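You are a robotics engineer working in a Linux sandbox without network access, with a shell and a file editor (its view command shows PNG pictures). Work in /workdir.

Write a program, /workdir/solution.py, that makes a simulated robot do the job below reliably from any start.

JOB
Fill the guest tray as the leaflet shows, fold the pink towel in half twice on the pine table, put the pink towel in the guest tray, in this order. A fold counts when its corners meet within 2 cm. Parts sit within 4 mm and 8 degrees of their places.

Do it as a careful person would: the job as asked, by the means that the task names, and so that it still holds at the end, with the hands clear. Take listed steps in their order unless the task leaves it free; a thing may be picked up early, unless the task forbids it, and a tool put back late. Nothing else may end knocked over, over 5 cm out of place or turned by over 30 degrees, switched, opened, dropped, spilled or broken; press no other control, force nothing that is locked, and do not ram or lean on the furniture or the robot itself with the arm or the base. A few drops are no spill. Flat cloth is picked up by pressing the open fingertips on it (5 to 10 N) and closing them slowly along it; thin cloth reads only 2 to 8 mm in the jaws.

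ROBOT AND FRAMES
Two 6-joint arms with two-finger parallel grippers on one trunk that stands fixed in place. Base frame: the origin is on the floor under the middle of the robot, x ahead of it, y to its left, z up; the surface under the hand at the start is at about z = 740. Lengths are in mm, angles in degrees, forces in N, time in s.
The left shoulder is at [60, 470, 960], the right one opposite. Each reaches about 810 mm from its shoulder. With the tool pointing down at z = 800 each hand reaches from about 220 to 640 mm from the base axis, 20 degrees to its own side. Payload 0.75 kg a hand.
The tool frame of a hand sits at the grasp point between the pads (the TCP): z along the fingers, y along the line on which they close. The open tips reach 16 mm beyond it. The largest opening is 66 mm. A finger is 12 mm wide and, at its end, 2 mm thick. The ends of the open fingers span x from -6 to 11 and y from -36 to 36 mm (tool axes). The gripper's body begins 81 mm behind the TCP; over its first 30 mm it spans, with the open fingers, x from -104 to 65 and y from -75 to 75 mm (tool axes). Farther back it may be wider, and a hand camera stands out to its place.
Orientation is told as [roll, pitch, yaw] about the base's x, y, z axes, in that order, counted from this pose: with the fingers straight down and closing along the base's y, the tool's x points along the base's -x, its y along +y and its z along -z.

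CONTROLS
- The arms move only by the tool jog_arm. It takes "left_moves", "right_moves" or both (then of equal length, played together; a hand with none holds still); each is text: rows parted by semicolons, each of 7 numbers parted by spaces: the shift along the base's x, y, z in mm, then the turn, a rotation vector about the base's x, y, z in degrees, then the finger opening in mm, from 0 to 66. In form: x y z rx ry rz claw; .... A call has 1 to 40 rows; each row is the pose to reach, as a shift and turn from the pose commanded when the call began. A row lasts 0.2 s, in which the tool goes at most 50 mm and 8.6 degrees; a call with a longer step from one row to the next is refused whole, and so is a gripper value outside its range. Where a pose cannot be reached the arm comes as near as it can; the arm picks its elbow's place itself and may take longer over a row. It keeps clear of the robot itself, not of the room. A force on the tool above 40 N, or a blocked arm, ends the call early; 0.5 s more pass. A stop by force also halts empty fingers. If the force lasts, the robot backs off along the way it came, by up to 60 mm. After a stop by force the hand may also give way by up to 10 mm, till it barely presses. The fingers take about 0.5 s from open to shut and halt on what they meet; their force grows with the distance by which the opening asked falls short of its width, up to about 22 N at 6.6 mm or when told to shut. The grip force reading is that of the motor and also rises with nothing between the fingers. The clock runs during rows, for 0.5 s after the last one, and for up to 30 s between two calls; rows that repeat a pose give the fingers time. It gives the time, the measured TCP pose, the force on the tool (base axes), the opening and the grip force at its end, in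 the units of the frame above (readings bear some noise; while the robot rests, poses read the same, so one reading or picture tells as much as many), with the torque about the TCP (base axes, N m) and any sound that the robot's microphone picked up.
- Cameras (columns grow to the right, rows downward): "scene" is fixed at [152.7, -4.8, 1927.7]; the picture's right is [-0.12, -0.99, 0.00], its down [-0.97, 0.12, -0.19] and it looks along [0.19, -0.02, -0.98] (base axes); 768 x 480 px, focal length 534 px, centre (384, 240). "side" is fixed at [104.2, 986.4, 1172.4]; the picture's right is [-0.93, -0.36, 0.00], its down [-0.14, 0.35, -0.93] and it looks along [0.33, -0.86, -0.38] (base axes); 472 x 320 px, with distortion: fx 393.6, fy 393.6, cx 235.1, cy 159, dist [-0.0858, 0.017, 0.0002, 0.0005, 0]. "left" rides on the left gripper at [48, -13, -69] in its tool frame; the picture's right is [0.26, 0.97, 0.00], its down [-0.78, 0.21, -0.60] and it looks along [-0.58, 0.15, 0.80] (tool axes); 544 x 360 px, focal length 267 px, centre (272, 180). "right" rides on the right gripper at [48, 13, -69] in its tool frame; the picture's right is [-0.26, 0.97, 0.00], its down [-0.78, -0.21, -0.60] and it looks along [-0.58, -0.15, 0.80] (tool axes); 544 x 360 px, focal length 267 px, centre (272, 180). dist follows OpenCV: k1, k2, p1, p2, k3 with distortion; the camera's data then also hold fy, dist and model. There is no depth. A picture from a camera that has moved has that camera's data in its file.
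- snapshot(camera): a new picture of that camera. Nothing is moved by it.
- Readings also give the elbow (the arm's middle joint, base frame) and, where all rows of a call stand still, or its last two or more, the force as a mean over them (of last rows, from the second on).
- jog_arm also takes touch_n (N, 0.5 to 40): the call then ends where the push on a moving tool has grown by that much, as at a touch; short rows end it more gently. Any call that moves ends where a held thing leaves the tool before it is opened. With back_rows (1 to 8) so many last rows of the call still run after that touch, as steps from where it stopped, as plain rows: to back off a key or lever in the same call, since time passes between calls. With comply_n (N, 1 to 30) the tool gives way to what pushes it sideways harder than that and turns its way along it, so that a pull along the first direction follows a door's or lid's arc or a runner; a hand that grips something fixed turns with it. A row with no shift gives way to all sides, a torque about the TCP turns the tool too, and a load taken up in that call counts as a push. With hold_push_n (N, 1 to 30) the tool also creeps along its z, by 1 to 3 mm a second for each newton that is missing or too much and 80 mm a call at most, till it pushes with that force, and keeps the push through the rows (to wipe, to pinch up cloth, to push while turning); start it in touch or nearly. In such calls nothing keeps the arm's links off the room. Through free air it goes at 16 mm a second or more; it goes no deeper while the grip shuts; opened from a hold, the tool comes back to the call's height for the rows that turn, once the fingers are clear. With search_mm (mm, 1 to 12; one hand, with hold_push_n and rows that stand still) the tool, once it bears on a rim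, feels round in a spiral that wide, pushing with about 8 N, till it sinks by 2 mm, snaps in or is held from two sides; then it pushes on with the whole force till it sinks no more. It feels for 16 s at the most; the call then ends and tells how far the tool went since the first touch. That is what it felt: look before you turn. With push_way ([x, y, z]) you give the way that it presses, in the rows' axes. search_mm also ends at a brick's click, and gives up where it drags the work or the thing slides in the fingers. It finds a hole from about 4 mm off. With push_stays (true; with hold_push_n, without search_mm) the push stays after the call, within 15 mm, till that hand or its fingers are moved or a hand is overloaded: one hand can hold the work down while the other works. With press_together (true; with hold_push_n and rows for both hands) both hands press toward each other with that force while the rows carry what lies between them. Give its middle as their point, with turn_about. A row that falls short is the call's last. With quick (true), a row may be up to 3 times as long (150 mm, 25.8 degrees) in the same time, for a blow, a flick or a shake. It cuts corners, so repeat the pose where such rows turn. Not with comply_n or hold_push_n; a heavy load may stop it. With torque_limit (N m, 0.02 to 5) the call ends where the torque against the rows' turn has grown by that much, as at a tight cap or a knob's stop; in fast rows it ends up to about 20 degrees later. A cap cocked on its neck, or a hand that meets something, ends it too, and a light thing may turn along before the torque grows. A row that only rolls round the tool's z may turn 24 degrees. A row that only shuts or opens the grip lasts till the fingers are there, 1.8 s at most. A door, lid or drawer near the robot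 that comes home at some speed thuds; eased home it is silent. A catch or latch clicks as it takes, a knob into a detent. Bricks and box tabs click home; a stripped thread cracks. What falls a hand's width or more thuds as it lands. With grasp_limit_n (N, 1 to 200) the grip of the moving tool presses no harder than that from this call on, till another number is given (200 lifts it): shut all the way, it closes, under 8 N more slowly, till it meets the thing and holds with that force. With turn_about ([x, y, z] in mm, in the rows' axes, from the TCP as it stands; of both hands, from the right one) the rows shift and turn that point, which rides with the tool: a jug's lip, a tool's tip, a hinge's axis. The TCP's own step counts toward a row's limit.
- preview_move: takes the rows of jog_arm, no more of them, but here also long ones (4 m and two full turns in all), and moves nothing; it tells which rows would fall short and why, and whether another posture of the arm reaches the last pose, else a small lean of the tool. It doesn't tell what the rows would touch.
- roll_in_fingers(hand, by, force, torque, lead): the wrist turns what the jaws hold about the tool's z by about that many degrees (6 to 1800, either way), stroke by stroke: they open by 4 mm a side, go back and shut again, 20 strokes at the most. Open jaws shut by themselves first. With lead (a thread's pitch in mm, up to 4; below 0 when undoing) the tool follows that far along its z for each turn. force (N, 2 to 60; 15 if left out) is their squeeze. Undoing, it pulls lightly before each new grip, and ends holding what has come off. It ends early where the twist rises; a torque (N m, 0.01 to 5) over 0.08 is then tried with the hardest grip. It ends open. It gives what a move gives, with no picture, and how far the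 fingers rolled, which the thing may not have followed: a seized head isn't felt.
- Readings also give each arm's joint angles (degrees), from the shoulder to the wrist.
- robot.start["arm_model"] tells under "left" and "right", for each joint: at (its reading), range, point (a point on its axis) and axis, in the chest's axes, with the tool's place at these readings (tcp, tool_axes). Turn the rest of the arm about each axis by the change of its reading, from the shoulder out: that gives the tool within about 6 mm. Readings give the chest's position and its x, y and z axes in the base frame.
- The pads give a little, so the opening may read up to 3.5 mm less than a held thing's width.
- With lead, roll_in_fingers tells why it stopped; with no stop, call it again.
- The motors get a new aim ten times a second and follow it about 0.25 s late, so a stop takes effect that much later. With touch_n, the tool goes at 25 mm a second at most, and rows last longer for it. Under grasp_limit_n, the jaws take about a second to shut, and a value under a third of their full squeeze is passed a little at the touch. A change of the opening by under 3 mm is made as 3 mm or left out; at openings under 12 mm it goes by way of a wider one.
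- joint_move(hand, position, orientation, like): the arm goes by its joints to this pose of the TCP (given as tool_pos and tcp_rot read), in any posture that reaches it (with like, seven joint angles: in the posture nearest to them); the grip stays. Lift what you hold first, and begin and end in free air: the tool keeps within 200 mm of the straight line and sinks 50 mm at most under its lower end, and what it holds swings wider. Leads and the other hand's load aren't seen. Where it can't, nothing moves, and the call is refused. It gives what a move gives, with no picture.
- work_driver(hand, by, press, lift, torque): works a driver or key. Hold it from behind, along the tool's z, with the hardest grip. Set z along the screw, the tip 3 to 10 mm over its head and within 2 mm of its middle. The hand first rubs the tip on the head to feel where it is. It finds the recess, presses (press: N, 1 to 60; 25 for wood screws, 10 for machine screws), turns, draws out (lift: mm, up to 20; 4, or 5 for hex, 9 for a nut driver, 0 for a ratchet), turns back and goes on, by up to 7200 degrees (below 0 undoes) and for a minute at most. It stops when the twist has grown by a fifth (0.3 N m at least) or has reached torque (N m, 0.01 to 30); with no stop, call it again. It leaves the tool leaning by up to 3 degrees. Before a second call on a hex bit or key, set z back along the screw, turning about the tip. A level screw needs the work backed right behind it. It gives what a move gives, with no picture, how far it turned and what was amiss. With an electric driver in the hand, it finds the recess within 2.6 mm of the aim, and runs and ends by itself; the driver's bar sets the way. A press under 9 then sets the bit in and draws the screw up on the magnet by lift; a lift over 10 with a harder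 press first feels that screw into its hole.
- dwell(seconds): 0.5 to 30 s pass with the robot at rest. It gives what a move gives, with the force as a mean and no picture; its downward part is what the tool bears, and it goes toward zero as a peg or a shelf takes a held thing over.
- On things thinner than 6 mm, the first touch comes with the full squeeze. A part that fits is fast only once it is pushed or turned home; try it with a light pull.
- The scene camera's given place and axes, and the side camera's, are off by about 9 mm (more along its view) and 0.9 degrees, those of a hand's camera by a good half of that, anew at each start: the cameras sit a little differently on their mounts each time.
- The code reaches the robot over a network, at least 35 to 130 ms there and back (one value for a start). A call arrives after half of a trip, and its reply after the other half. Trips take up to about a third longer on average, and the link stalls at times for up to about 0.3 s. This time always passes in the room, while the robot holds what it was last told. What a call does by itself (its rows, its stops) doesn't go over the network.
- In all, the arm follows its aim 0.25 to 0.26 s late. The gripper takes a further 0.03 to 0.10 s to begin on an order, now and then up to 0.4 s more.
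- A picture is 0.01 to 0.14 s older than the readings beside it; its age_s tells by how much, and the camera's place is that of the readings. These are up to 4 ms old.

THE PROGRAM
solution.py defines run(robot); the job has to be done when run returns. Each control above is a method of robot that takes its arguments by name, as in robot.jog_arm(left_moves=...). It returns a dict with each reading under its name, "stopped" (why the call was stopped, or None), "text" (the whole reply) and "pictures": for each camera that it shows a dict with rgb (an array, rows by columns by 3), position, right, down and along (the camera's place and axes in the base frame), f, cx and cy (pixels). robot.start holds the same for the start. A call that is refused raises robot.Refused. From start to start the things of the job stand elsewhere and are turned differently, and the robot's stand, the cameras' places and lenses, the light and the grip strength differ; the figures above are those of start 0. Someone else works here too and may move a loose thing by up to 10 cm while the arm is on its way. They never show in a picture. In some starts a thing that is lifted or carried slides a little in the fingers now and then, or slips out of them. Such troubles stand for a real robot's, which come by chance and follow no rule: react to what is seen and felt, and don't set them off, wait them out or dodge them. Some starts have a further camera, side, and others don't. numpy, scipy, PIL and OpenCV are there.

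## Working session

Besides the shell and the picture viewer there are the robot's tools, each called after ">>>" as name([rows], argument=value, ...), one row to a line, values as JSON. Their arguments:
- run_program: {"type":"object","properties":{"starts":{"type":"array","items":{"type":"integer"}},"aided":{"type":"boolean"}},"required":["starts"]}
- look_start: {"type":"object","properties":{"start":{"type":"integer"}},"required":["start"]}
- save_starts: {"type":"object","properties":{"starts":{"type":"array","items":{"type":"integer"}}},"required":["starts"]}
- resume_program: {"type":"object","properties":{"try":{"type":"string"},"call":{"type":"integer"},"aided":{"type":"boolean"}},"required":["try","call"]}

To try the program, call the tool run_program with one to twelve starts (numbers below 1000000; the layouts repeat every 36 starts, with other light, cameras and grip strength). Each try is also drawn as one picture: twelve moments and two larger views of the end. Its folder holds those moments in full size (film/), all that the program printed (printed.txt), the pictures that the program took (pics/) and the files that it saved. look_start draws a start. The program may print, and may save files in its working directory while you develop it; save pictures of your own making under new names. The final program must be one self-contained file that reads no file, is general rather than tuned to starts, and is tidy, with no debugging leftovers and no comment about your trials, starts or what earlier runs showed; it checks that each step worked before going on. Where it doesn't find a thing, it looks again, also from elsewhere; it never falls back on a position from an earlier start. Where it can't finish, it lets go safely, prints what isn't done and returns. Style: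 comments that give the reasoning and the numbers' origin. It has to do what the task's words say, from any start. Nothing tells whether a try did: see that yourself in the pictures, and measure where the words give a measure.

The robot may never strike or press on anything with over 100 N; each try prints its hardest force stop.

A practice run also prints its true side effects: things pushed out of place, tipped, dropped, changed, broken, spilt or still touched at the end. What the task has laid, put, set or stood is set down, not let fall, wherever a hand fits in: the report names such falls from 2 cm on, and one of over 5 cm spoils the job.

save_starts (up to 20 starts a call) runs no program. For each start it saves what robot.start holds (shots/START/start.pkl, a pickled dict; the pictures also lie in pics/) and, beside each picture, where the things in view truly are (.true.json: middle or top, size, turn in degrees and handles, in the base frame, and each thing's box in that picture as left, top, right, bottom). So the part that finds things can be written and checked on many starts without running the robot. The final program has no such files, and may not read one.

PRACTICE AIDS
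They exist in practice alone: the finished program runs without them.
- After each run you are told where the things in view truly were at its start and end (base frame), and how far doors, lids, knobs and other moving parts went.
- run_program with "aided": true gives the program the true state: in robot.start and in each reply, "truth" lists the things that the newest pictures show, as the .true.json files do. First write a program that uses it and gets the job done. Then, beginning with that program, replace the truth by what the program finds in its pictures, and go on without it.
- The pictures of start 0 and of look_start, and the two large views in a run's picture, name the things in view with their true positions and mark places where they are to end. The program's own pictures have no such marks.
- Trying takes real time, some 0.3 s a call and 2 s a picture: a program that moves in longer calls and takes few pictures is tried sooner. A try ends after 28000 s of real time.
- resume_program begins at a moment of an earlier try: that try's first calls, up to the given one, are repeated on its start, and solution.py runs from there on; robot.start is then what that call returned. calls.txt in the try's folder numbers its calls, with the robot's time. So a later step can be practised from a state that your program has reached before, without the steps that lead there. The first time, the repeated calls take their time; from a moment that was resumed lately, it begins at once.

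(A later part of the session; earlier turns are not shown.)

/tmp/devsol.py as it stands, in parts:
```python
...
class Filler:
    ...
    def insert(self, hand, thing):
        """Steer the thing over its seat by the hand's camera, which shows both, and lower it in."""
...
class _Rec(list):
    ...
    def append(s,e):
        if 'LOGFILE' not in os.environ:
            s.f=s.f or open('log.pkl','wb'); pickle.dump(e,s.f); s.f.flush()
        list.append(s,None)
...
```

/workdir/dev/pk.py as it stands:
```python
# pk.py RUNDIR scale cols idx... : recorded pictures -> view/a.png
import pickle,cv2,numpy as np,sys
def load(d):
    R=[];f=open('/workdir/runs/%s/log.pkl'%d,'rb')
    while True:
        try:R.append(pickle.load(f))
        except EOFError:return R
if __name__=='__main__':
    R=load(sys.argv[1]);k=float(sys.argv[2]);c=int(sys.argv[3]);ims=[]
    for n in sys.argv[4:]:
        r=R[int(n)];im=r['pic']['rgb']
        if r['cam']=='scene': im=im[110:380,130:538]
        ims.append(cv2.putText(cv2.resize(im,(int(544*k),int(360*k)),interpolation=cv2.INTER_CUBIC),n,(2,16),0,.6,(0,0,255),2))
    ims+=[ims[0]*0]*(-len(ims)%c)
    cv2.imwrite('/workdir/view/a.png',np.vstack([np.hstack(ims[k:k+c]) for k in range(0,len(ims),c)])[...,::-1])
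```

```bash
cd /workdir; for s in 141 153; do echo "=== $s"; grep -v -E "^   fit (guest tray|tumbler|guest l|guest sh|guest soap)" runs/084_start$s/log.txt | cut -c1-200 | tail -n +12 | head -90; done
```

```text
=== 141
LOOK 7 left t=21.5 call 15
   fit soap dish True 43/43/43 chi 0.4 sd 0.14 err [ 3.   8.8 -0. ] yaw 0.3 tilt 0.0/0
LOOK 8 right t=21.5 call 16
   fit soap dish True 28/31/31 chi 21.6 sd 0.43 err [3.6 5.9 0. ] yaw -0.1 tilt 0.1/0
LOOK 9 left t=25.0 call 18
   fit soap dish True 42/42/42 chi 0.7 sd 0.21 err [ 3.5  5.9 -0. ] yaw 0.0 tilt 0.0/0
LOOK 10 right t=25.0 call 19
LOOK 11 scene t=28.4 call 21
   fit soap dish True 55/55/55 chi 0.2 sd 0.14 err [ 2.4  5.8 -0.1] yaw 0.1 tilt 0.0/0
PLAN soap dish left tilt 0 w 56 spot [312.   4. 740.] 
LOOK 12 left t=32.5 call 23
   fit soap dish True 52/52/55 chi 1.8 sd 0.17 err [ 2.2  6.3 -0.1] yaw 0.1 tilt 0.0/0
LOOK 13 left t=34.4 call 25
   fit soap dish True 75/75/81 chi 0.5 sd 0.40 err [ 2.2  6.5 -0.1] yaw 0.2 tilt 0.0/0
LOOK 14 left t=41.7 call 31
   fit soap dish True 72/72/92 chi 1.6 sd 0.39 err [ 2.8  5.3 -0.3] yaw 1.0 tilt 0.3/0
   hold 55.5 [1.1 0.1 0.1] [-0.2  0.1 -0.4]
LOOK 15 left t=58.5 call 45
   fit soap dish False 36/69/90 chi 56.8 sd 0.52 
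   fit soap dish True 64/64/86 chi 0.6 sd 0.29 err [ 7.   6.5 -0.6] yaw 0.9 tilt 2.0/2
   hold 55.1 [-0.3 -0.2 -5.2] [0.5 1.7 0.3]
LOOK 16 left t=62.4 call 49
   fit soap dish True 69/69/69 chi 0.5 sd 0.19 err [ 6.8  7.3 -0. ] yaw 0.7 tilt 0.1/0
LOOK 17 scene t=66.6 call 51
   fit soap dish True 70/70/70 chi 3.2 sd 0.15 err [ 6.3  6.  -0. ] yaw 0.6 tilt 0.0/0
PLAN soap dish right tilt 8 w 56 spot None 
LOOK 18 right t=71.5 call 53
   fit soap dish True 70/70/70 chi 23.7 sd 0.30 err [6.5 6.5 0.3] yaw 0.5 tilt 0.1/0
LOOK 19 right t=73.2 call 55
   fit soap dish True 70/70/70 chi 12.8 sd 0.32 err [6.8 6.5 0.4] yaw 0.5 tilt 0.0/0
LOOK 20 right t=77.0 call 59
   fit soap dish True 65/65/80 chi 0.9 sd 0.37 err [7.6 6.  4.6] yaw 0.2 tilt 0.4/0
   hold 55.1 [ 0.1 -0.1  0.3] [-0.2  0.2 -0. ]
STOP stopped in row 3 (right hand): the held thing left the tool; the commanded pose is now the measured one
FAILED the soap dish has slipped
LOOK 21 scene t=90.8 call 69
   fit soap dish True 42/56/56 chi 1.0 sd 0.22 err [  6.9  17.9 -18. ] yaw 0.6 tilt 0.0/90
LOOK 22 right t=94.9 call 71
   fit soap dish False 11/42/70 chi 2.8 sd 0.35 
   fit soap dish False 17/42/50 chi 0.0 sd 0.25 
LOOK 23 right t=97.2 call 73
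   fit soap dish False 10/23/30 chi 0.0 sd 0.25 
   fit soap dish False 20/24/70 chi 1.5 sd 0.37 
LOOK 24 right t=99.8 call 75
   fit soap dish False 38/70/70 chi 32.2 sd 0.25 
   fit soap dish True 48/67/70 chi 0.1 sd 0.24 err [ 29.6  20.1 -18. ] yaw 0.6 tilt 0.0/90
PLAN soap dish right tilt 0 w 56 spot None 
LOOK 25 right t=102.9 call 77
   fit soap dish False 25/51/51 chi 13.2 sd 0.26 
   fit soap dish False 26/51/51 chi 0.5 sd 0.24 
FAILED the soap dish is not where it was
LOOK 26 scene t=106.8 call 79
   fit soap dish True 42/56/56 chi 1.0 sd 0.21 err [  6.9  18.  -18. ] yaw 0.7 tilt 0.0/90
LOOK 27 right t=110.9 call 81
   fit soap dish False 9/70/70 chi 19.6 sd 0.48 
   fit soap dish True 35/42/64 chi 0.0 sd 0.08 err [ 347.8 -167.8  -18. ] yaw 30.3 tilt 0.0/90
FAILED no way was found to take it to the tray
LOOK 28 scene t=116.8 call 83
   fit soap dish True 42/56/56 chi 1.0 sd 0.22 err [  6.9  18.  -18. ] yaw 0.7 tilt 0.0/90
LOOK 29 right t=121.2 call 85
   fit soap dish False 9/70/70 chi 18.9 sd 0.59 
   fit soap dish True 36/43/63 chi 0.0 sd 0.10 err [ 344.4 -170.6  -18. ] yaw 30.3 tilt 0.0/90
FAILED no way was found to take it to the tray
LOOK 30 scene t=127.1 call 87
   fit soap dish True 42/56/56 chi 1.0 sd 0.22 err [  7.  18. -18.] yaw 0.7 tilt 0.0/90
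LOOK 31 right t=131.2 call 89
   fit soap dish False 7/70/70 chi 15.7 sd 0.49 
   fit soap dish True 36/42/64 chi 0.0 sd 0.14 err [ 348.8 -165.3  -18. ] yaw 30.5 tilt 0.0/90
FAILED no way was found to take it to the tray
LOOK 32 scene t=136.9 call 91
   fit soap dish True 42/56/56 chi 1.0 sd 0.22 err [  6.9  18.1 -18. ] yaw 0.7 tilt 0.0/90
LOOK 33 right t=141.2 call 93
LOOK 34 right t=143.7 call 95
   fit soap dish True 48/63/63 chi 9.6 sd 0.47 err [ 94.9 234.6  19.4] yaw -15.8 tilt 29.8/90
PLAN soap dish left tilt 0 w 56 spot [316.  12. 740.] 
LOOK 35 left t=148.7 call 97
FAILED the soap dish is not where it was
LOOK 36 scene t=152.5 call 99
   fit soap dish True 42/56/56 chi 1.0 sd 0.22 err [  7.   18.1 -18. ] yaw 0.7 tilt 0.0/90
LOOK 37 right t=156.8 call 101
   fit soap dish False 8/70/70 chi 16.2 sd 0.41 
   fit soap dish True 37/47/65 chi 0.1 sd 0.17 err [ 343.9 -169.3  -18. ] yaw 30.4 tilt 0.0/90
FAILED no way was found to take it to the tray
LOOK 38 scene t=162.7 call 103
   fit soap dish True 42/56/56 chi 1.0 sd 0.22 err [  7.   18.2 -18. ] yaw 0.7 tilt 0.0/90
LOOK 39 right t=167.1 call 105
   fit soap dish False 9/70/70 chi 16.9 sd 0.54 
   fit soap dish True 37/47/65 chi 0.1 sd 0.17 err [ 340.9 -170.4  -18. ] yaw 30.9 tilt 0.0/90
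FAILED no way was found to take it to the tray
LOOK 40 scene t=173.0 call 107
=== 153
LOOK 6 right t=17.9 call 13
LOOK 7 left t=21.7 call 15
   fit soap dish False 24/24/24 chi 0.0 sd 0.08 
LOOK 8 right t=21.7 call 16
LOOK 9 left t=25.0 call 18
   fit soap dish True 61/61/61 chi 0.4 sd 0.22 err [-4.6  2.8 -0. ] yaw 0.4 tilt 0.0/0
LOOK 10 right t=25.0 call 19
LOOK 11 scene t=28.6 call 21
   fit soap dish True 43/43/43 chi 0.3 sd 0.20 err [-6.   3.  -0.1] yaw 0.6 tilt 0.0/0
PLAN soap dish left tilt 0 w 56 spot [324.  60. 740.] 
LOOK 12 left t=32.6 call 23
   fit soap dish True 57/57/57 chi 1.5 sd 0.19 err [-6.2  3.  -0.1] yaw 0.5 tilt 0.0/0
LOOK 13 left t=34.4 call 25
   fit soap dish True 85/85/85 chi 0.7 sd 0.31 err [-6.4  3.3 -0.2] yaw 0.5 tilt 0.0/0
LOOK 14 left t=38.6 call 29
   fit soap dish True 84/84/101 chi 0.2 sd 0.36 err [-6.5  3.5  0.3] yaw 0.6 tilt 0.4/0
   hold 55.0 [-0.1  0.1  0.1] [-0.2 -0.1 -0.1]
STOP stopped in row 4 (left hand): the held thing left the tool; the commanded pose is now the measured one
FAILED the soap dish has slipped
LOOK 15 scene t=55.8 call 41
   fit soap dish True 38/45/45 chi 1.8 sd 0.39 err [ -9.9   2.3 -20. ] yaw -0.3 tilt 0.0/71
LOOK 16 left t=59.5 call 43
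   fit soap dish True 32/46/70 chi 34.0 sd 0.26 err [-11.2   1.5 -19.9] yaw -0.3 tilt 0.0/71
PLAN soap dish left tilt 8 w 3.2 spot [324.  36. 740.] 
LOOK 17 left t=62.6 call 45
   fit soap dish False 28/44/51 chi 64.9 sd 0.32 
   fit soap dish False 30/43/49 chi 0.5 sd 0.32 
FAILED the soap dish is not where it was
LOOK 18 scene t=66.8 call 47
LOOK 19 right t=69.9 call 49
   fit soap dish True 46/50/70 chi 0.7 sd 0.21 err [  34.6 -631.8  -14.5] yaw 66.3 tilt 1.9/71
PLAN soap dish right tilt 0 w 56 spot None 
LOOK 20 right t=72.4 call 51
FAILED the soap dish is not where it was
LOOK 21 scene t=75.1 call 53
LOOK 22 right t=77.8 call 55
   fit soap dish True 41/46/70 chi 0.9 sd 0.12 err [  32.6 -631.7  -15.6] yaw 66.3 tilt 4.5/71
PLAN soap dish right tilt 0 w 56 spot None 
LOOK 23 right t=80.0 call 57
FAILED the soap dish is not where it was
LOOK 24 scene t=82.6 call 59
LOOK 25 right t=85.6 call 61
   fit soap dish True 40/43/70 chi 0.9 sd 0.14 err [  33.8 -632.3  -15.8] yaw 66.3 tilt 4.0/71
PLAN soap dish right tilt 0 w 56 spot None 
LOOK 26 right t=88.0 call 63
FAILED the soap dish is not where it was
LOOK 27 scene t=90.5 call 65
LOOK 28 right t=93.4 call 67
   fit soap dish True 39/42/70 chi 0.8 sd 0.15 err [  33.6 -632.1  -15.1] yaw 66.3 tilt 2.4/71
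PLAN soap dish right tilt 0 w 56 spot None 
LOOK 29 right t=95.8 call 69
   fit soap dish False 14/44/67 chi 5.9 sd 0.29 
FAILED the soap dish is not where it was
LOOK 30 scene t=98.9 call 71
LOOK 31 right t=101.7 call 73
   fit soap dish True 32/33/70 chi 0.6 sd 0.14 err [  34.2 -632.5  -13.9] yaw 66.5 tilt 2.1/71
PLAN soap dish right tilt 0 w 56 spot None 
LOOK 32 right t=104.0 call 75
FAILED the soap dish is not where it was
LOOK 33 scene t=106.7 call 77
LOOK 34 right t=109.5 call 79
   fit soap dish True 39/42/70 chi 0.9 sd 0.15 err [  33.6 -632.6  -15.6] yaw 66.3 tilt 2.7/71
PLAN soap dish right tilt 0 w 56 spot None 
LOOK 35 right t=111.7 call 81
FAILED the soap dish is not where it was
LOOK 36 scene t=114.2 call 83
LOOK 37 right t=117.1 call 85
   fit soap dish True 34/37/70 chi 0.8 sd 0.13 err [  34.2 -632.8  -15.2] yaw 66.4 tilt 1.0/71
PLAN soap dish right tilt 0 w 56 spot None 
LOOK 38 right t=119.4 call 87
FAILED the soap dish is not where it was
LOOK 39 scene t=122.2 call 89
LOOK 40 right t=125.1 call 91
   fit soap dish True 52/62/70 chi 1.1 sd 0.28 err [  33.1 -632.6  -16. ] yaw 66.3 tilt 6.2/71
PLAN soap dish right tilt 0 w 56 spot None 
LOOK 41 right t=127.4 call 93
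   fit soap dish False 12/21/65 chi 3.2 sd 0.35 
FAILED the soap dish is not where it was
LOOK 42 scene t=130.3 call 95
LOOK 43 right t=133.3 call 97
LOOK 44 right t=136.3 call 99
LOOK 45 right t=139.0 call 101
   fit soap dish False 19/23/23 chi 0.1 sd 0.14 
   fit soap dish True 29/47/53 chi 7.4 sd 0.53 err [ 166.8 -257.8    5.1] yaw 78.8 tilt 24.5/71
PLAN soap dish right tilt 32 w 56 spot [328.  44. 740.] 
LOOK 46 right t=142.8 call 103
FAILED the soap dish is not where it was
LOOK 47 scene t=147.0 call 105
LOOK 48 right t=149.7 call 107
   fit soap dish True 55/62/70 chi 1.0 sd 0.19 err [  32.4 -632.5  -14.4] yaw 66.2 tilt 7.2/71
```

```bash
cd /workdir; grep -E "PLAN|FAILED|STOP|hold|shampoo|lotion" runs/084_start109/log.txt | cut -c1-170 | awk '/PLAN guest shampoo/{p=1} p' | head -110; echo; for d in runs/0[1-8]*_start*; do [ -f $d/log.txt ] && n=$(awk '/FILLED/{exit} /has slipped/{printf "%s; ", $0}' $d/log.txt | sed 's/FAILED the //g; s/ has slipped//g') && grep -q "^PLAN" $d/log.txt && echo "$(basename $d) $(grep -c FILLED $d/log.txt) $n"; done | awk '{t++} NF>2{print; s++} END{print s,t}'
```

```text
PLAN guest shampoo left tilt 0 w 30 spot [308.  80. 740.] 
   fit guest shampoo False 17/86/86 chi 13.7 sd 0.64 
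   fit guest shampoo False 30/69/69 chi 0.9 sd 0.68 
FAILED the guest shampoo is not where it was
   fit guest shampoo True 21/25/25 chi 0.5 sd 0.40 err [ 13.8 -12.1  24.5] tilt 0.0/90
PLAN guest shampoo left tilt 0 w 30 spot [308.  80. 740.] 
   fit guest shampoo False 19/86/86 chi 20.0 sd 0.77 
   fit guest shampoo False 34/84/84 chi 0.9 sd 0.43 
FAILED the guest shampoo is not where it was
   fit guest shampoo True 20/25/25 chi 0.6 sd 0.38 err [ 13.8 -12.1  24.5] tilt 0.0/90
PLAN guest shampoo left tilt 0 w 30 spot [308.  80. 740.] 
   fit guest shampoo False 17/84/84 chi 12.0 sd 0.65 
   fit guest shampoo False 29/70/70 chi 1.1 sd 0.58 
FAILED the guest shampoo is not where it was
   fit guest shampoo True 21/25/25 chi 0.6 sd 0.42 err [ 13.6 -11.9  24.5] tilt 0.0/90
PLAN guest shampoo left tilt 0 w 30 spot [308.  80. 740.] 
   fit guest shampoo False 13/84/84 chi 11.7 sd 0.64 
   fit guest shampoo False 32/71/71 chi 0.3 sd 0.52 
FAILED the guest shampoo is not where it was
   fit guest shampoo True 20/25/25 chi 0.4 sd 0.36 err [ 13.9 -12.   24.5] tilt 0.0/90
PLAN guest shampoo left tilt 0 w 30 spot [308.  80. 740.] 
   fit guest shampoo False 17/86/86 chi 23.6 sd 0.75 
   fit guest shampoo False 31/76/76 chi 1.1 sd 0.63 
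FAILED the guest shampoo is not where it was
   fit guest shampoo True 21/25/25 chi 0.6 sd 0.42 err [ 13.6 -11.8  24.5] tilt 0.0/90
PLAN guest shampoo left tilt 0 w 30 spot [308.  80. 740.] 
   fit guest shampoo False 13/84/84 chi 23.5 sd 0.48 
   fit guest shampoo False 30/74/74 chi 0.8 sd 0.58 
FAILED the guest shampoo is not where it was
   fit guest shampoo True 22/25/25 chi 0.3 sd 0.42 err [ 13.5 -11.8  24.5] tilt 0.0/90
PLAN guest shampoo left tilt 0 w 30 spot [308.  80. 740.] 
   fit guest shampoo False 10/85/85 chi 22.6 sd 0.88 
   fit guest shampoo False 30/77/77 chi 1.1 sd 0.47 
FAILED the guest shampoo is not where it was
   fit guest shampoo True 21/25/25 chi 0.6 sd 0.41 err [ 13.6 -11.7  24.5] tilt 0.0/90
PLAN guest shampoo left tilt 0 w 30 spot [308.  80. 740.] 
   fit guest shampoo False 17/86/86 chi 33.5 sd 0.73 
   fit guest shampoo False 29/70/70 chi 1.4 sd 0.51 
FAILED the guest shampoo is not where it was
   fit guest shampoo True 20/25/25 chi 0.6 sd 0.38 err [ 13.8 -11.9  24.5] tilt 0.0/90
PLAN guest shampoo left tilt 0 w 30 spot [308.  80. 740.] 
   fit guest shampoo False 13/84/84 chi 27.4 sd 0.58 
   fit guest shampoo False 29/70/70 chi 0.7 sd 0.50 
FAILED the guest shampoo is not where it was
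   fit guest shampoo True 20/25/25 chi 0.6 sd 0.38 err [ 13.7 -11.9  24.5] tilt 0.0/90
PLAN guest shampoo left tilt 0 w 30 spot [308.  80. 740.] 
   fit guest shampoo False 16/88/88 chi 60.7 sd 0.80 
   fit guest shampoo False 28/67/67 chi 0.9 sd 0.39 
FAILED the guest shampoo is not where it was
   fit guest shampoo True 21/25/25 chi 0.6 sd 0.41 err [ 13.8 -11.8  24.5] tilt 0.0/90
PLAN guest shampoo left tilt 0 w 30 spot [308.  80. 740.] 
   fit guest shampoo False 23/86/86 chi 33.0 sd 0.72 
   fit guest shampoo False 29/89/89 chi 0.4 sd 0.76 
FAILED the guest shampoo is not where it was
   fit guest shampoo True 21/25/25 chi 0.6 sd 0.41 err [ 13.7 -11.7  24.5] tilt 0.0/90
PLAN guest shampoo left tilt 0 w 30 spot [308.  80. 740.] 
   fit guest shampoo False 15/86/86 chi 16.7 sd 0.62 
   fit guest shampoo False 30/72/72 chi 0.5 sd 0.56 
FAILED the guest shampoo is not where it was
   fit guest shampoo True 21/25/25 chi 0.1 sd 0.43 err [ 13.8 -11.8  24.5] tilt 0.0/90
FAILED the guest shampoo is not in its place: the guest shampoo is not where it was

013_start2 0 guest lotion out; guest lotion out; guest lotion out; 
013_start3 0 soap dish out; 
016_start2 0 guest shampoo; 
018_start2 0 guest lotion; 
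018_start21 0 tumbler; soap dish; FAILED aside the soap dish; soap dish; soap dish; soap dish; soap dish is not in its place: the soap dish; 
018_start24 0 soap dish; 
018_start25 0 guest soap; 
019_start2 0 tumbler; tumbler is not in its place: the tumbler; 
019_start21 0 tumbler; 
020_start2 0 soap dish; 
020_start5 0 tumbler; 
020_start7 0 guest shampoo; 
029_start11 1 soap dish; tumbler; 
029_start8 1 soap dish; 
030_start14 1 soap dish; guest soap; 
030_start18 1 guest soap; 
030_start19 1 guest soap; FAILED aside the guest soap; guest soap; 
032_start24 1 soap dish; 
045_start0 1 soap dish; 
045_start10 0 soap dish; 
045_start7 1 soap dish; guest soap; tumbler; 
052_start10 1 soap dish; guest soap; guest soap; 
052_start11 1 guest soap; 
052_start8 1 guest soap; guest soap; guest soap; 
055_start45 1 tumbler; 
055_start49 1 guest soap; 
055_start52 1 tumbler; 
055_start67 1 soap dish; 
078_start112 0 guest soap; 
078_start133 1 soap dish; 
084_start141 0 soap dish; 
084_start153 0 soap dish; 
084_start161 1 tumbler; 
33 146
```

```bash
cd /workdir; cat src/30_vision.py
```

```text
# --------------------------------------------------------------------------
# Pictures
# --------------------------------------------------------------------------

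def ramp(v, low, high):
    return np.clip((v - low) / (high - low), 0, 1)


def grown(mask, px):
    return cv2.dilate(mask.astype(np.uint8), cv2.getStructuringElement(cv2.MORPH_ELLIPSE, (2 * px + 1,) * 2)) > 0


def blobs(mask, least=1):
    """The mask's connected parts of at least so many pixels, largest first."""
    count, labels, stats, _ = cv2.connectedComponentsWithStats(mask.astype(np.uint8))
    areas = stats[1:, cv2.CC_STAT_AREA]
    return [labels == k + 1 for k in np.argsort(-areas)[:25] if areas[k] >= least]


def sample(image, uv):
    return ndimage.map_coordinates(image, [uv[..., 1], uv[..., 0]], order=1, mode="nearest")


def compose(a, b):
    """The pose b, given in the frame a, in the frame that a is given in."""
    return a[0] + a[1] @ b[0], a[1] @ b[1]


def relative(a, b):
    """The pose b as seen from the pose a."""
    return a[1].T @ (b[0] - a[0]), a[1].T @ b[1]


def inverse(a):
    return -a[1].T @ a[0], a[1].T


def raised(pose, by):
    return pose[0] + by * UP, pose[1]


def given_pose(picture):
    axes = np.array([picture["right"], picture["down"], picture["along"]], float).T
    return np.array(picture["position"], float), Rotation.from_matrix(axes).as_matrix()


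class Body:
    """A camera or a thing. Its pose is kept in the base frame or, while it
    has a holder, in that hand's tool frame."""

    def __init__(self, name, pose=None, holder=None):
        self.name, self.local, self.holder = name, pose, holder
        self.pieces = SHAPES.get(name)
        self.solid = SOLIDS.get(name)
        self.handled = self.dropped = False

    def nudged(self, d):
        return self.local[0] + d[:3], rot_vec(d[3:]) @ self.local[1]

    def pose(self):
        return compose(self.holder.pose(), self.local) if self.holder else self.local

    @property
    def place(self):
        return self.pose()[0]

    @property
    def yaw(self):
        return heading(self.pose()[1][:, 0])

    @property
    def upright(self):
        return self.pose()[1][2, 2] > 0.7

    def corners(self):
        """The points of its solid, in the base frame."""
        p, axes = self.pose()
        return self.solid @ axes.T + p


class View:
    """One picture. Colours are taken as log ratios and counted from the
    wood's, which cancels the camera's cast, the light and the shadows."""

    def __init__(self, picture, camera):
        self.camera, self.hand = camera, camera.holder
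        self.f = picture["f"]
        self.centre = np.array([picture["cx"], picture["cy"]]) - 0.5
        self.q = self.hand and self.hand.q
        self.rgb = picture["rgb"]
        r, g, b = self.planes = cv2.split(cv2.GaussianBlur(self.rgb.astype(np.float32), (0, 0), 0.6) + 8)
        tones = np.stack([np.log(r / g), np.log(b / g), np.log((r + g + b) / 3)])
        self.size = np.array(r.shape[::-1])
        if camera.wood is None:
            camera.wood = self.wood_tones(tones)
        self.red, self.blue, self.light = tones - camera.wood[:, None, None]
        self.maps = {}

    def wood_tones(self, tones):
        """The commonest warm, light colour on the table ahead of the robot."""
        uv = np.stack(np.meshgrid(*map(np.arange, self.size)), -1)
        ground = self.hit(uv, TABLE_Z)
        ahead = (np.abs(ground[..., 0] - 580) < 300) & (np.abs(ground[..., 1]) < 550)
        warm = ahead & (tones[0] - tones[1] > 0.2) & (tones[1] < -0.1)
        return np.median(tones[:, warm & (tones[2] > np.median(tones[2, warm]) - 0.2)], axis=1)

    def likeness(self, colour):
        """How much each pixel has of a colour, mostly from 0 to 1. The limits
        lie between the clusters that the things form in (red, blue, light)."""
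        if colour not in self.maps:
            red, blue, light = self.red, self.blue, self.light
            self.maps[colour] = np.float32({
                "dark": lambda: -1.5 * np.exp(light),
                "brown": lambda: ramp(light, -0.3, -0.6) * ramp(red, -0.1, 0.0) * ramp(blue, 0.6, 0.45),
                "white": lambda: ramp(blue - red, 0.05, 0.45) * ramp(red, 0.06, -0.04) * ramp(red, -0.55, -0.35)
                * ramp(light, -0.9, -0.55),
                "yellow": lambda: ramp(blue, -0.05, -0.35) * ramp(red + 0.15 * blue, 0.08, -0.02),
                "orange": lambda: ramp(red - blue, 0.1, 0.5) * ramp(red, -0.04, 0.04) * ramp(blue, 0.05, -0.05)
                * ramp(light, -1.5, -1.0),
                "teal": lambda: ramp(red, -0.2, -0.7) * ramp(blue, 0.0, 0.2),
                "purple": lambda: ramp(blue - 0.7 * np.abs(red - 0.08), 0.3, 0.7),
                "pink": lambda: ramp(blue, 0.05, 0.3) * ramp(red, -0.05, 0.07) * ramp(blue - 0.7 * red, 0.62, 0.5)
                * ramp(light + 2 * blue + red, 0.15, 0.5),
                "robot": lambda: (light < -0.7) & (red < 0.03) & (red > -0.45) & (blue > 0.1) & (blue < 0.6),
                "wood": lambda: (np.abs(red) < 0.12) & (np.abs(blue - 0.02) < 0.16) & (light > -0.7),
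            }[colour]())
        return self.maps[colour]

    def sharpen(self, uv, normals):
        """A likeness puts an edge up to 2 px toward its darker side. This is the
        way from there, along the normal, to where the plain colours change."""
        line, way = np.arange(-2, 2.01, 0.5), np.zeros(len(uv))
        for _ in range(3):
            at = uv[:, None] + (way[:, None] + line)[..., None] * normals[:, None]
            change = np.diff(np.stack([sample(plane, at) for plane in self.planes], -1), axis=1)
            weight = np.maximum(np.einsum("ijk,ik->ij", change, change.sum(1)), 1e-3) ** 2
            way = np.clip(way + weight @ (line[1:] - 0.25) / weight.sum(1), -2, 2)
        return way

    def carrier(self, d=0.0):
        return self.hand.tool(self.q + self.hand.zero + d) if self.hand else (np.zeros(3), np.eye(3))

    def pose(self):
        return compose(self.carrier(), self.camera.local)

    def pixels(self, points):
        """Where points given in the camera's own frame appear."""
        return points[..., :2] / np.maximum(points[..., 2:], 1.0) * self.f + self.centre

    def project(self, points):
        eye, axes = self.pose()
        return self.pixels((np.asarray(points) - eye) @ axes)

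    def hit(self, uv, z):
        """Where the rays through these pixels come down to the height z."""
        eye, axes = self.pose()
        flat = (np.asarray(uv, float) - self.centre) / self.f
        rays = np.concatenate([flat, np.ones_like(flat[..., :1])], -1) @ axes.T
        return eye + rays * (z - eye[2]) / np.minimum(rays[..., 2:], -1e-3)

    def within(self, uv, margin=3):
        return ((uv > margin) & (uv < self.size - 1 - margin)).all(-1)

    def shows(self, thing):
        """Whether a thing's colour fills the place where it is believed to be."""
        p, axes = thing.pose()
        uv = self.project(np.vstack([piece.points for piece in thing.pieces]) @ axes.T + p)
        inside = cv2.fillConvexPoly(np.zeros(self.size[::-1], np.uint8), cv2.convexHull(np.int32(uv.round())), 1) > 0
        return inside.any() and self.likeness(thing.pieces[0].colour)[inside].mean() > 0.35

    def outline(self, pieces, pose):
        """Points along the outlines of a thing at this pose in the camera's
        frame: in the thing's frame, with their outward normals in the picture."""
        hulls, points, normals = [], [], []
        for piece in pieces:
            piece = piece.beyond(pose[1][2], 8 - pose[0][2])
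            if piece is None:
                continue
            uv = self.pixels(piece.points @ pose[1].T + pose[0])
            order = cv2.convexHull(uv.astype(np.float32), returnPoints=False)[:, 0]
            hulls.append(uv[order].astype(np.float32))
            a, b = order, np.roll(order, -1)
            keep = ~(piece.cut[a] & piece.cut[b])
            a, b = a[keep], b[keep]
            lengths = np.linalg.norm(uv[b] - uv[a], axis=1)
            ends = np.cumsum(lengths)
            along = np.arange(0.5, lengths.sum() - 0.1, np.clip(lengths.sum() / 70, 1.5, 7))
            k = np.searchsorted(ends, along)
            t = (1 - (ends[k] - along) / lengths[k])[:, None]
            near, far = (piece.points[end[k]] @ pose[1][2:].T + pose[0][2] for end in (a, b))
            t = t * near / (t * near + (1 - t) * far)    # evenly spaced in the picture
            points.append(piece.points[a[k]] * (1 - t) + piece.points[b[k]] * t)
            normals.append(unit(uv[b[k]] - uv[a[k]])[:, ::-1] * [1, -1])
        if not points:
            return np.zeros((0, 3)), np.zeros((0, 2))
        points, normals = np.vstack(points), np.vstack(normals)
        if len(pieces) == len(POCKETS) + 1:
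            # The tray's walls hide the edges of its pockets from a low eye.
            eye = -pose[1].T @ pose[0]
            rim = points + (eye - points) * (TRAY_HEIGHT - BOARD_Z) / (eye[2] - BOARD_Z)
            shown = (np.abs(points[:, 2] - BOARD_Z) > 0.01) | (np.abs(rim - BOARD[0])[:, :2] < BOARD[1]).all(1)
        else:
            outside = self.pixels(points @ pose[1].T + pose[0]) + normals
            shown = np.array([all(cv2.pointPolygonTest(hull, tuple(p), False) < 0 for hull in hulls)
                              for p in outside], bool)
        return points[shown], normals[shown]


# --------------------------------------------------------------------------
# What the robot believes: its own errors and the things' poses
# --------------------------------------------------------------------------

# Spreads (three shifts in mm, three turns in degrees) of a thing that has just been found or put down.
STANDING = (60, 60, 0.3, 0.2, 0.2, 15)
# The share of each joint's error that changes with the posture, in degrees, and the way it takes to change.
SAG, SAG_WAY = 0.15, 200.0
SHIFT = (7, 7, 4, 0, 0, 0)


class World:
    """A Kalman filter over the joints' offsets, the cameras' mounts and the
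    things' poses. Each outline that is fitted to a picture improves them all,
    so the arms' errors of several degrees are learnt as the work goes on."""

    def __init__(self, rig):
        self.rig = rig
        start = rig.robot.start["pictures"]
        self.cameras = {"scene": Body("scene", given_pose(start["scene"]))}
        self.told_mounts = {hand: relative(hand.tool(hand.q), given_pose(start[hand.name])) for hand in rig.hands}
        self.cameras.update({hand.name: Body(hand.name, mount, hand) for hand, mount in self.told_mounts.items()})
        self.things = {name: Body(name) for name in SHAPES}
        self.fingers = {hand: Body("fingers", (np.zeros(3), np.eye(3)), hand) for hand in rig.hands}
        blocks = [*self.cameras.values(), *self.things.values(), *self.fingers.values(),
                  *itertools.product(rig.hands, ("offset", "sag", "shift")), "swell"]
        self.block = {key: slice(6 * k, 6 * k + 6) for k, key in enumerate(blocks)}
        self.cov = np.zeros((6 * len(blocks),) * 2)
        # The errors' sizes are those that the robot's description gives.
        for camera in self.cameras.values():
            camera.wood = None
            self.doubt(camera, (6, 4, 7, 0.4, 0.4, 0.4) if camera.holder else (9, 9, 16, 0.8, 0.8, 0.8))
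        for hand in rig.hands:
            self.doubt((hand, "offset"), (0.6, 0.6, 0.8, 2, 2, 2))
            self.doubt((hand, "sag"), (SAG,) * 6)
            self.doubt((hand, "shift"), SHIFT)
        self.sag = {hand: np.zeros(6) for hand in rig.hands}
        self.last_seen_from = {hand: hand.place for hand in rig.hands}
        self.heap = np.zeros(GROUND.shape[:2], bool)     # where the towel may lie under a thing

    def doubt(self, key, spread):
        """Forget what was known about a block, but for its mean."""
        k = self.block[key]
        self.cov[k], self.cov[:, k] = 0, 0
        self.cov[k, k] = np.diag(np.square(spread))

    def loosen(self, things, spread):
        """Allow for some things having been nudged as one."""
        together = np.zeros((len(self.cov), 6))
        for thing in things:
            together[self.block[thing]] = np.eye(6)
            together[self.block[thing]][:3, 3:] = np.radians(np.cross(np.eye(3), thing.place - things[0].place)).T
        self.cov += together @ np.diag(np.square(spread)) @ together.T

    def look(self, name):
        return self.take_in(name, self.rig.robot.snapshot(camera=name)["pictures"][name])

    def take_in(self, name, picture):
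        hand = self.cameras[name].holder
        if hand:
            # The camera's pose is told more finely, and later, than the tool's.
            p, axes = compose(given_pose(picture), inverse(self.told_mounts[hand]))
            q = hand.joints(p + hand.shift, axes, hand.q)
            if q is not None and np.abs(q - hand.q).max() < 1:
                hand.q = q
        view = View(picture, self.cameras[name])
        if hand:
            place = view.carrier()[0]
            kept = 0.98 * np.exp(-norm(place - self.last_seen_from[hand]) / SAG_WAY)
            self.last_seen_from[hand] = place
            k = self.block[hand, "sag"]
            self.cov[k] *= kept
            self.cov[:, k] *= kept
            self.cov[k, k] += (1 - kept ** 2) * SAG ** 2 * np.eye(6)
            hand.zero = hand.zero - (1 - kept) * self.sag[hand]
            self.sag[hand] = kept * self.sag[hand]
            self.fingers[hand].pieces = finger_pair(hand.width)
        return view

    def seen_pose(self, view, thing, d=None):
        """A thing's pose in the camera's frame, with the belief changed by d."""
        d = np.zeros(len(self.cov)) if d is None else d
        eye, pose = view.camera.nudged(d[self.block[view.camera]]), thing.nudged(d[self.block[thing]])
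        if thing.holder is not view.hand:
            if view.hand:
                offset, sag, shift = (d[self.block[view.hand, kind]] for kind in ("offset", "sag", "shift"))
                eye = compose(view.carrier(offset + sag), eye)
                eye = eye[0] + shift[:3], eye[1]
            if thing.holder:
                pose = compose(thing.holder.pose(), pose)
        return relative(eye, pose)

    def hidden(self, view, thing):
        """The pixels where the robot or another thing may cover this one."""
        cover = np.zeros(view.size[::-1], np.uint8)
        if thing.name != "fingers":
            cover |= cv2.morphologyEx(np.uint8(view.likeness("robot")), cv2.MORPH_OPEN, np.ones((3, 3)))
        if thing.name == "guest tray":
            cover |= view.likeness("pink") > 0.5
        depth = norm(self.seen_pose(view, thing)[0])
        for other in [*self.things.values(), self.fingers.get(view.hand)]:
            if other is None or other is thing or other.local is None or other.name == "guest tray":
                continue
            p, axes = self.seen_pose(view, other)
            if thing.name == "guest tray" or other.holder or norm(p) < depth:
                for points in [piece.points for piece in other.pieces] if other.solid is None else [other.solid]:
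                    seen = points @ axes.T + p
                    if seen[:, 2].min() > 8:
                        cv2.fillConvexPoly(cover, cv2.convexHull(np.int32(view.pixels(seen).round())), 1)
        return grown(cover, 4 if view.hand else 2)

    def match(self, view, thing, span, hidden=None):
        """Slide the thing's outline over the picture by up to `span` pixels.
        Returns the best contrast across it, and that shift."""
        pose = self.seen_pose(view, thing)
        points, normals = view.outline(thing.pieces, pose)
        uv = view.pixels(points @ pose[1].T + pose[0])
        shown = view.within(uv)
        if hidden is not None:
            shown &= sample(np.float32(hidden), uv) < 0.5
        if shown.sum() < 10:
            return 0.0, np.zeros(2)
        uv, normals = uv[shown], normals[shown]
        image, best = view.likeness(thing.pieces[0].colour), np.zeros(2)
        for step, reach in ((max(1.0, span / 12), span), (0.5, max(1.0, span / 12))):
            line = np.arange(-reach, reach + 0.01, step)
            shifts = best + np.stack(np.meshgrid(line, line), -1).reshape(-1, 2)
            at, across = uv + shifts[:, None], normals * max(1.5, step)
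            scores = np.clip(sample(image, at - across) - sample(image, at + across), -0.5, 0.7).mean(1)
            best = shifts[scores.argmax()]
        return scores.max(), best

    def fit(self, view, thing, share=0.55, least=0.2):
        """Fit the thing's outline to the picture's edges. The belief is updated
        only if edges lie along `share` of what is not hidden and `least` of
        the whole, and the change is plausible. Returns whether it was."""
        # Blur and the colour's limits shift a whole outline in or out, so its size tells little.
        self.doubt("swell", (0.5, 0, 0, 0, 0, 0))
        keys = ["swell", view.camera, thing] + [key for key in self.block if isinstance(key, tuple) and key[0] is view.hand]
        free = np.concatenate([np.arange(len(self.cov))[self.block[key]] for key in keys])
        free = free[np.diag(self.cov)[free] > 0]
        prior = self.cov[np.ix_(free, free)]
        image, hidden = view.likeness(thing.pieces[0].colour), self.hidden(view, thing)
        d = np.zeros(len(self.cov))
        for round_, reach in enumerate((7, 5, 4, 3, 2.5, 2.5)):
            pose = self.seen_pose(view, thing, d)
            points, normals = view.outline(thing.pieces, pose)
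            seen = points @ pose[1].T + pose[0]
            uv = view.pixels(seen) + d[free[0]] * normals
            shown, whole = view.within(uv), len(uv)
            if shown.sum() < 12:
                return False
            points, normals, seen, uv = points[shown], normals[shown], seen[shown], uv[shown]
            slopes = [np.ones(len(uv))]
            for k in free[1:]:
                p, axes = self.seen_pose(view, thing, d + 0.01 * (np.arange(len(d)) == k))
                slopes.append(((view.pixels(points @ axes.T + p) - view.pixels(seen)) * normals).sum(1) / 0.01)
            slopes = np.array(slopes).T
            shift = np.zeros(2)
            if round_ == 0:
                spread = np.sqrt(np.einsum("ij,jk,ik->i", slopes, prior, slopes).max())
                shift = self.match(view, thing, np.clip(3 * spread, 3, 48 if view.hand else 10), hidden)[1]
            offsets, found = nearest_edges(image, uv + shift, normals, reach if view.hand else 0.6 * reach)
            if view.hand:    # in the scene's coarse picture, shadows lie too close to the edges
                offsets += view.sharpen(uv + shift + offsets[:, None] * normals, normals)
            offsets += normals @ shift
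            column, row = np.clip(uv + shift, 0, view.size - 1).round().astype(int).T
            shown = ~hidden[row, column] & view.within(uv + shift)
            found &= shown
            if found.sum() < 12:
                return False
            # An edge is good to 0.4 px and a shape to 0.2 mm; neighbours err alike, so 20 count at most.
            noise = np.hypot(0.4, 0.2 * view.f / seen[:, 2])
            misfit = offsets - normals @ shift
            for _ in range(3):
                weights = found / (1 + (misfit / (noise * reach / 2)) ** 2) / noise ** 2 / max(1, found.sum() / 20)
                information = slopes.T @ (weights[:, None] * slopes)
                step = np.linalg.solve(information + np.linalg.inv(prior),
                                       slopes.T @ (weights * (offsets + slopes @ d[free])))
                misfit = offsets - slopes @ (step - d[free])
            d[free] = step
        good = found & (np.abs(misfit) < 2.5 * noise)
        pull = np.linalg.solve(prior, d[free])
        self.last = dict(uv=uv, normals=normals, offsets=offsets, good=good, shown=shown, chi=pull @ d[free], misfit=misfit, points=points, swell=d[free[0]])
        if good.sum() < max(12, share * shown.sum(), min(least * whole, 45)) or pull @ d[free] > 45:
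            return False
        link = self.cov[:, free].copy()
        self.cov -= link @ np.linalg.solve(np.eye(len(free)) + information @ prior, information) @ link.T
        self.cov = (self.cov + self.cov.T) / 2
        self.correct(link @ pull)
        return True

    def correct(self, d):
        for key, k in self.block.items():
            if isinstance(key, tuple):
                hand, kind = key
                if kind == "shift":
                    hand.shift, hand.shoulder = hand.shift + d[k][:3], hand.shoulder + d[k][:3]
                else:
                    hand.zero = hand.zero + d[k]
                if kind == "sag":
                    self.sag[hand] = self.sag[hand] + d[k]
            elif isinstance(key, Body) and key.local is not None:
                key.local = key.nudged(d[k])

    def find_fingers(self, view):
        """The first fit of the fingers, which tells where their camera sits.
        It may be 20 mm off along its view, which makes them a quarter larger."""
        camera, fingers = view.camera, self.fingers[view.hand]
        p, axes = camera.local
        trials = []
        for depth in range(-21, 22, 3):
            camera.local = (p + depth * axes[:, 2], axes)
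            for span in (48, 8):
                score, shift = self.match(view, fingers, span)
                # A shift in the picture is mostly one of the camera across its view.
                away = (TIP * UP - camera.local[0]) @ axes[:, 2]
                camera.local = (camera.local[0] - axes[:, :2] @ shift * away / view.f, axes)
            trials.append((score, camera.local))
        camera.local = max(trials, key=lambda trial: trial[0])[1]
        if self.fit(view, fingers, 0.75):
            return True
        camera.local = (p, axes)
        return False

    def footing(self, place, dropped=False):
        """The height at which a thing would stand here, and the spread of its pose."""
        tray = self.things["guest tray"]
        outside = np.inf if tray.local is None else (np.abs(relative(tray.local, (place, DOWN))[0][:2]) - TRAY_HALF).max()
        # What has fallen may lie askew on the towel or across a wall of the tray.
        if dropped and (self.heap[cells(place)] or outside < 20):
            return TABLE_Z + 17, (60, 60, 15, 12, 12, 15)
        if outside < 0:
            return TABLE_Z + 8, (60, 60, 4, 3, 3, 15)
        return TABLE_Z, STANDING

    def find(self, view, thing, near=None):
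        """Look for a thing anywhere on the table, or within 160 mm of `near`:
        try its outline at each patch of its colour. Returns whether it is there."""
        tray = thing.name == "guest tray"
        top = thing.solid[:, 2].max()
        # Of the turns that look alike, the one nearest to the last is kept, since a grasp may be planned on it.
        last = 0 if thing.local is None or not thing.upright else thing.yaw
        if top < 30:
            stances = [rot_z(yaw) for yaw in (range(-45, 46, 3) if tray else last + np.arange(-90, 90, 10))]
        else:    # a round thing that has been in a hand may have toppled
            stances = [rot_z(last)] + [rot_z(yaw) @ rot_y(90) for yaw in range(0, 360 * thing.handled, 12)]
        before, trials = (thing.local, thing.holder, self.cov.copy()), []
        thing.holder = None
        for blob in blobs(view.likeness("brown" if tray else thing.pieces[0].colour) > 0.5, 15):
            middle = np.argwhere(blob).mean(0)[::-1]
            z, spread = (TABLE_Z, STANDING) if tray else self.footing(view.hit(middle, TABLE_Z + 0.8 * top), thing.dropped)
            place = at_height(view.hit(middle, z + 0.8 * top), z)
            if not (150 < place[0] < 900 and abs(place[1]) < 800) or near is not None and norm(place - near) > 160:
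                continue
            corners = view.project(np.vstack([piece.points for piece in thing.pieces]) + place)
            size = blob.sum() / cv2.contourArea(cv2.convexHull(np.float32(corners)))
            # The leaflet and the walls have white patches too, but no wood round them.
            around = grown(blob, 7) & ~grown(blob, 3) & ~(view.likeness("robot") > 0)
            wooden = np.max([view.likeness(colour) for colour in ("wood", "brown", "pink")], 0)[around].sum() > 0.5 * around.sum()
            if not 0.15 < size < 2.5 or near is None and not wooden:
                continue
            for axes in stances:
                head = 0.8 * top * axes[:, 2]
                height = z + head[2] - (thing.solid @ axes[2]).min()
                thing.local = (view.hit(middle, height) - head, axes)
                score, shift = self.match(view, thing, np.clip(0.5 * np.sqrt(blob.sum()), 4, 40))
                trials.append((score * (1 if axes[2, 2] > 0.5 else 0.9), (view.hit(middle + shift, height) - head, axes), spread))
        for score, thing.local, spread in sorted(trials, key=lambda trial: -trial[0])[:2]:
            self.doubt(thing, spread)
            if score > 0.2 and self.fit(view, thing, least=0.45):
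                return True
        thing.local, thing.holder, self.cov = before
        return False


def nearest_edges(image, uv, normals, reach):
    """Along each normal, the offset of the steepest fall within `reach`
    pixels, to a fraction of a pixel, and whether there is a clear one."""
    line = np.arange(-reach - 1, reach + 1.01, 0.5)
    profile = sample(image, uv[:, None] + line[:, None] * normals[:, None])
    fall, line = profile[:, :-3] - profile[:, 3:], (line[:-3] + line[3:]) / 2
    rows = np.arange(len(uv))
    k = np.clip((fall * np.exp(-0.5 * (line / reach) ** 2)).argmax(1), 1, len(line) - 2)
    for _ in range(2):
        k = np.clip(k + (fall[rows, k + 1] > fall[rows, k]) - (fall[rows, k - 1] > fall[rows, k]), 1, len(line) - 2)
    a, b, c = (fall[rows, k + i] for i in (-1, 0, 1))
    offsets = line[k] + 0.5 * np.clip((a - c) / (2 * np.minimum(a - 2 * b + c, -1e-6)), -1, 1)
    return offsets, (b > 0.08) & (b >= a) & (b >= c)
```

```bash
cd /workdir; cat src/20_shapes.py; python3 - <<'E'
import sys; sys.path.insert(0,'dev')
import cv2,numpy as np
from pk import load
ims=[]
for d,idx in (('084_start141',(21,22,25)),('084_start153',(15,16,17))):
    R=load(d); ims.append(np.hstack([cv2.resize(R[i]['pic']['rgb'],(544,360)) for i in idx]))
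R=load('084_start109'); k=[i for i,r in enumerate(R) if r['cam']=='left'][-2:]
ims.append(np.hstack([cv2.resize(R[i]['pic']['rgb'],(544,360)) for i in [[i for i,r in enumerate(R) if r['cam']=='scene'][-1]]+k]))
cv2.imwrite('view/a.png',np.vstack(ims)[...,::-1])
E
```

```text
# --------------------------------------------------------------------------
# The things' shapes, in mm, each about the middle of its foot
# --------------------------------------------------------------------------

def ring(z, half_x, half_y=None, corner=None):
    """Points round a level circle, or round a rectangle with rounded corners."""
    half_y = half_x if half_y is None else half_y
    corner = half_x if corner is None else corner
    a = np.radians(np.arange(5.625, 360, 11.25))
    return np.stack([np.sign(np.cos(a)) * (half_x - corner) + corner * np.cos(a),
                     np.sign(np.sin(a)) * (half_y - corner) + corner * np.sin(a), np.full(len(a), z)], 1)


class Piece:
    """A convex piece of a thing, whose outline shows as an edge of `colour`.
    The points `cut` close it where the thing goes on, so no edge is sought there."""

    def __init__(self, colour, points, cut=()):
        self.colour = colour
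        self.points = np.vstack([*points, *cut])
        self.cut = np.arange(len(self.points)) >= sum(map(len, points))

    def beyond(self, normal, level):
        """What is left of it beyond a plane, or None."""
        depth = self.points @ normal - level
        if depth.min() >= 0 or depth.max() <= 0:
            return self if depth.min() >= 0 else None
        kept, lost = depth > 0, depth <= 0
        t = (depth[kept, None] / (depth[kept, None] - depth[lost]))[..., None]
        crossings = (self.points[kept, None] * (1 - t) + self.points[lost] * t).reshape(-1, 3)
        return Piece(self.colour, [self.points[kept & ~self.cut]], [self.points[kept & self.cut], crossings])


def bottle(colour):
    # The white label hides the colour below z = 38.
    return [Piece(colour, [ring(56, 15), ring(64, 10.5)], [ring(38, 15)]),
            Piece(colour, [ring(78, 10.5), ring(79, 9.7)], [ring(64, 10.5)])]


def finger_section(side, width, back):
    """The corners of a finger's cross-section so far back from its tip, in
    tool axes. It is a wedge; the slopes come from its outline at five openings."""
    return np.array([[x, side * (width / 2 + y), TIP - back]
                     for x in (-2.5 - 0.365 * back, 7.5 + 0.193 * back) for y in (0.1 * back, 1.6 + 0.447 * back)])


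def finger_pair(width):
    return [Piece("dark", [finger_section(side, width, 0)], [finger_section(side, width, 30)]) for side in (-1, 1)]


# The tray's pockets: middle, then half sizes and corner radius. They are cut into a board at z = 12.
BOARD_Z, POCKET_Z, TRAY_HEIGHT = 12.0, 5.0, 24.0
TRAY_HALF = np.array([140.0, 146.0])
POCKETS = {"soap dish": ((-78.0, -95.9), (44.4, 30.1, 0.5)), "tumbler": ((89.8, -95.9), (28.5,)),
           "guest shampoo": ((11.9, -117.5), (16.5,)), "guest lotion": ((11.9, -74.4), (16.5,))}
# The two compartments inside the walls: the middle of each one's floor, and its half sizes.
BOARD = (np.array([0.0, -95.5, BOARD_Z]), np.array([131.5, 42.0]))
TOWEL_BAY = (np.array([0.0, 47.0, POCKET_Z]), np.array([133.0, 92.0]))

SHAPES = {
    "guest tray": [Piece("dark", [ring(z, *TRAY_HALF, 0.5) for z in (0, TRAY_HEIGHT)])]
    + [Piece("dark", [ring(BOARD_Z, *size) + [*middle, 0]]) for middle, size in POCKETS.values()],
    "soap dish": [Piece("white", [ring(20, 42.5, 28, 8.6), ring(19, 43, 28.5, 9.1)], [ring(10, 42.5, 28, 8.6)])],
    "guest soap": [Piece("yellow", [ring(z, 33 - k, 20 - k, 6 - k) for z, k in ((0, 4), (1.2, 1.2), (4, 0), (20, 0), (22.8, 1.2), (24, 4))])],
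    # The tumbler's lower wall mirrors the wood and is no use.
    "tumbler": [Piece("teal", [ring(87.5, 28)], [ring(65, 27.5)])],
    "guest shampoo": bottle("orange"),
    "guest lotion": bottle("purple"),
}
# Each thing as one convex solid that stands on z = 0.
SOLIDS = {name: np.vstack([piece.points for piece in pieces] + [pieces[0].points * [1, 1, 0]])
          for name, pieces in SHAPES.items()}
```

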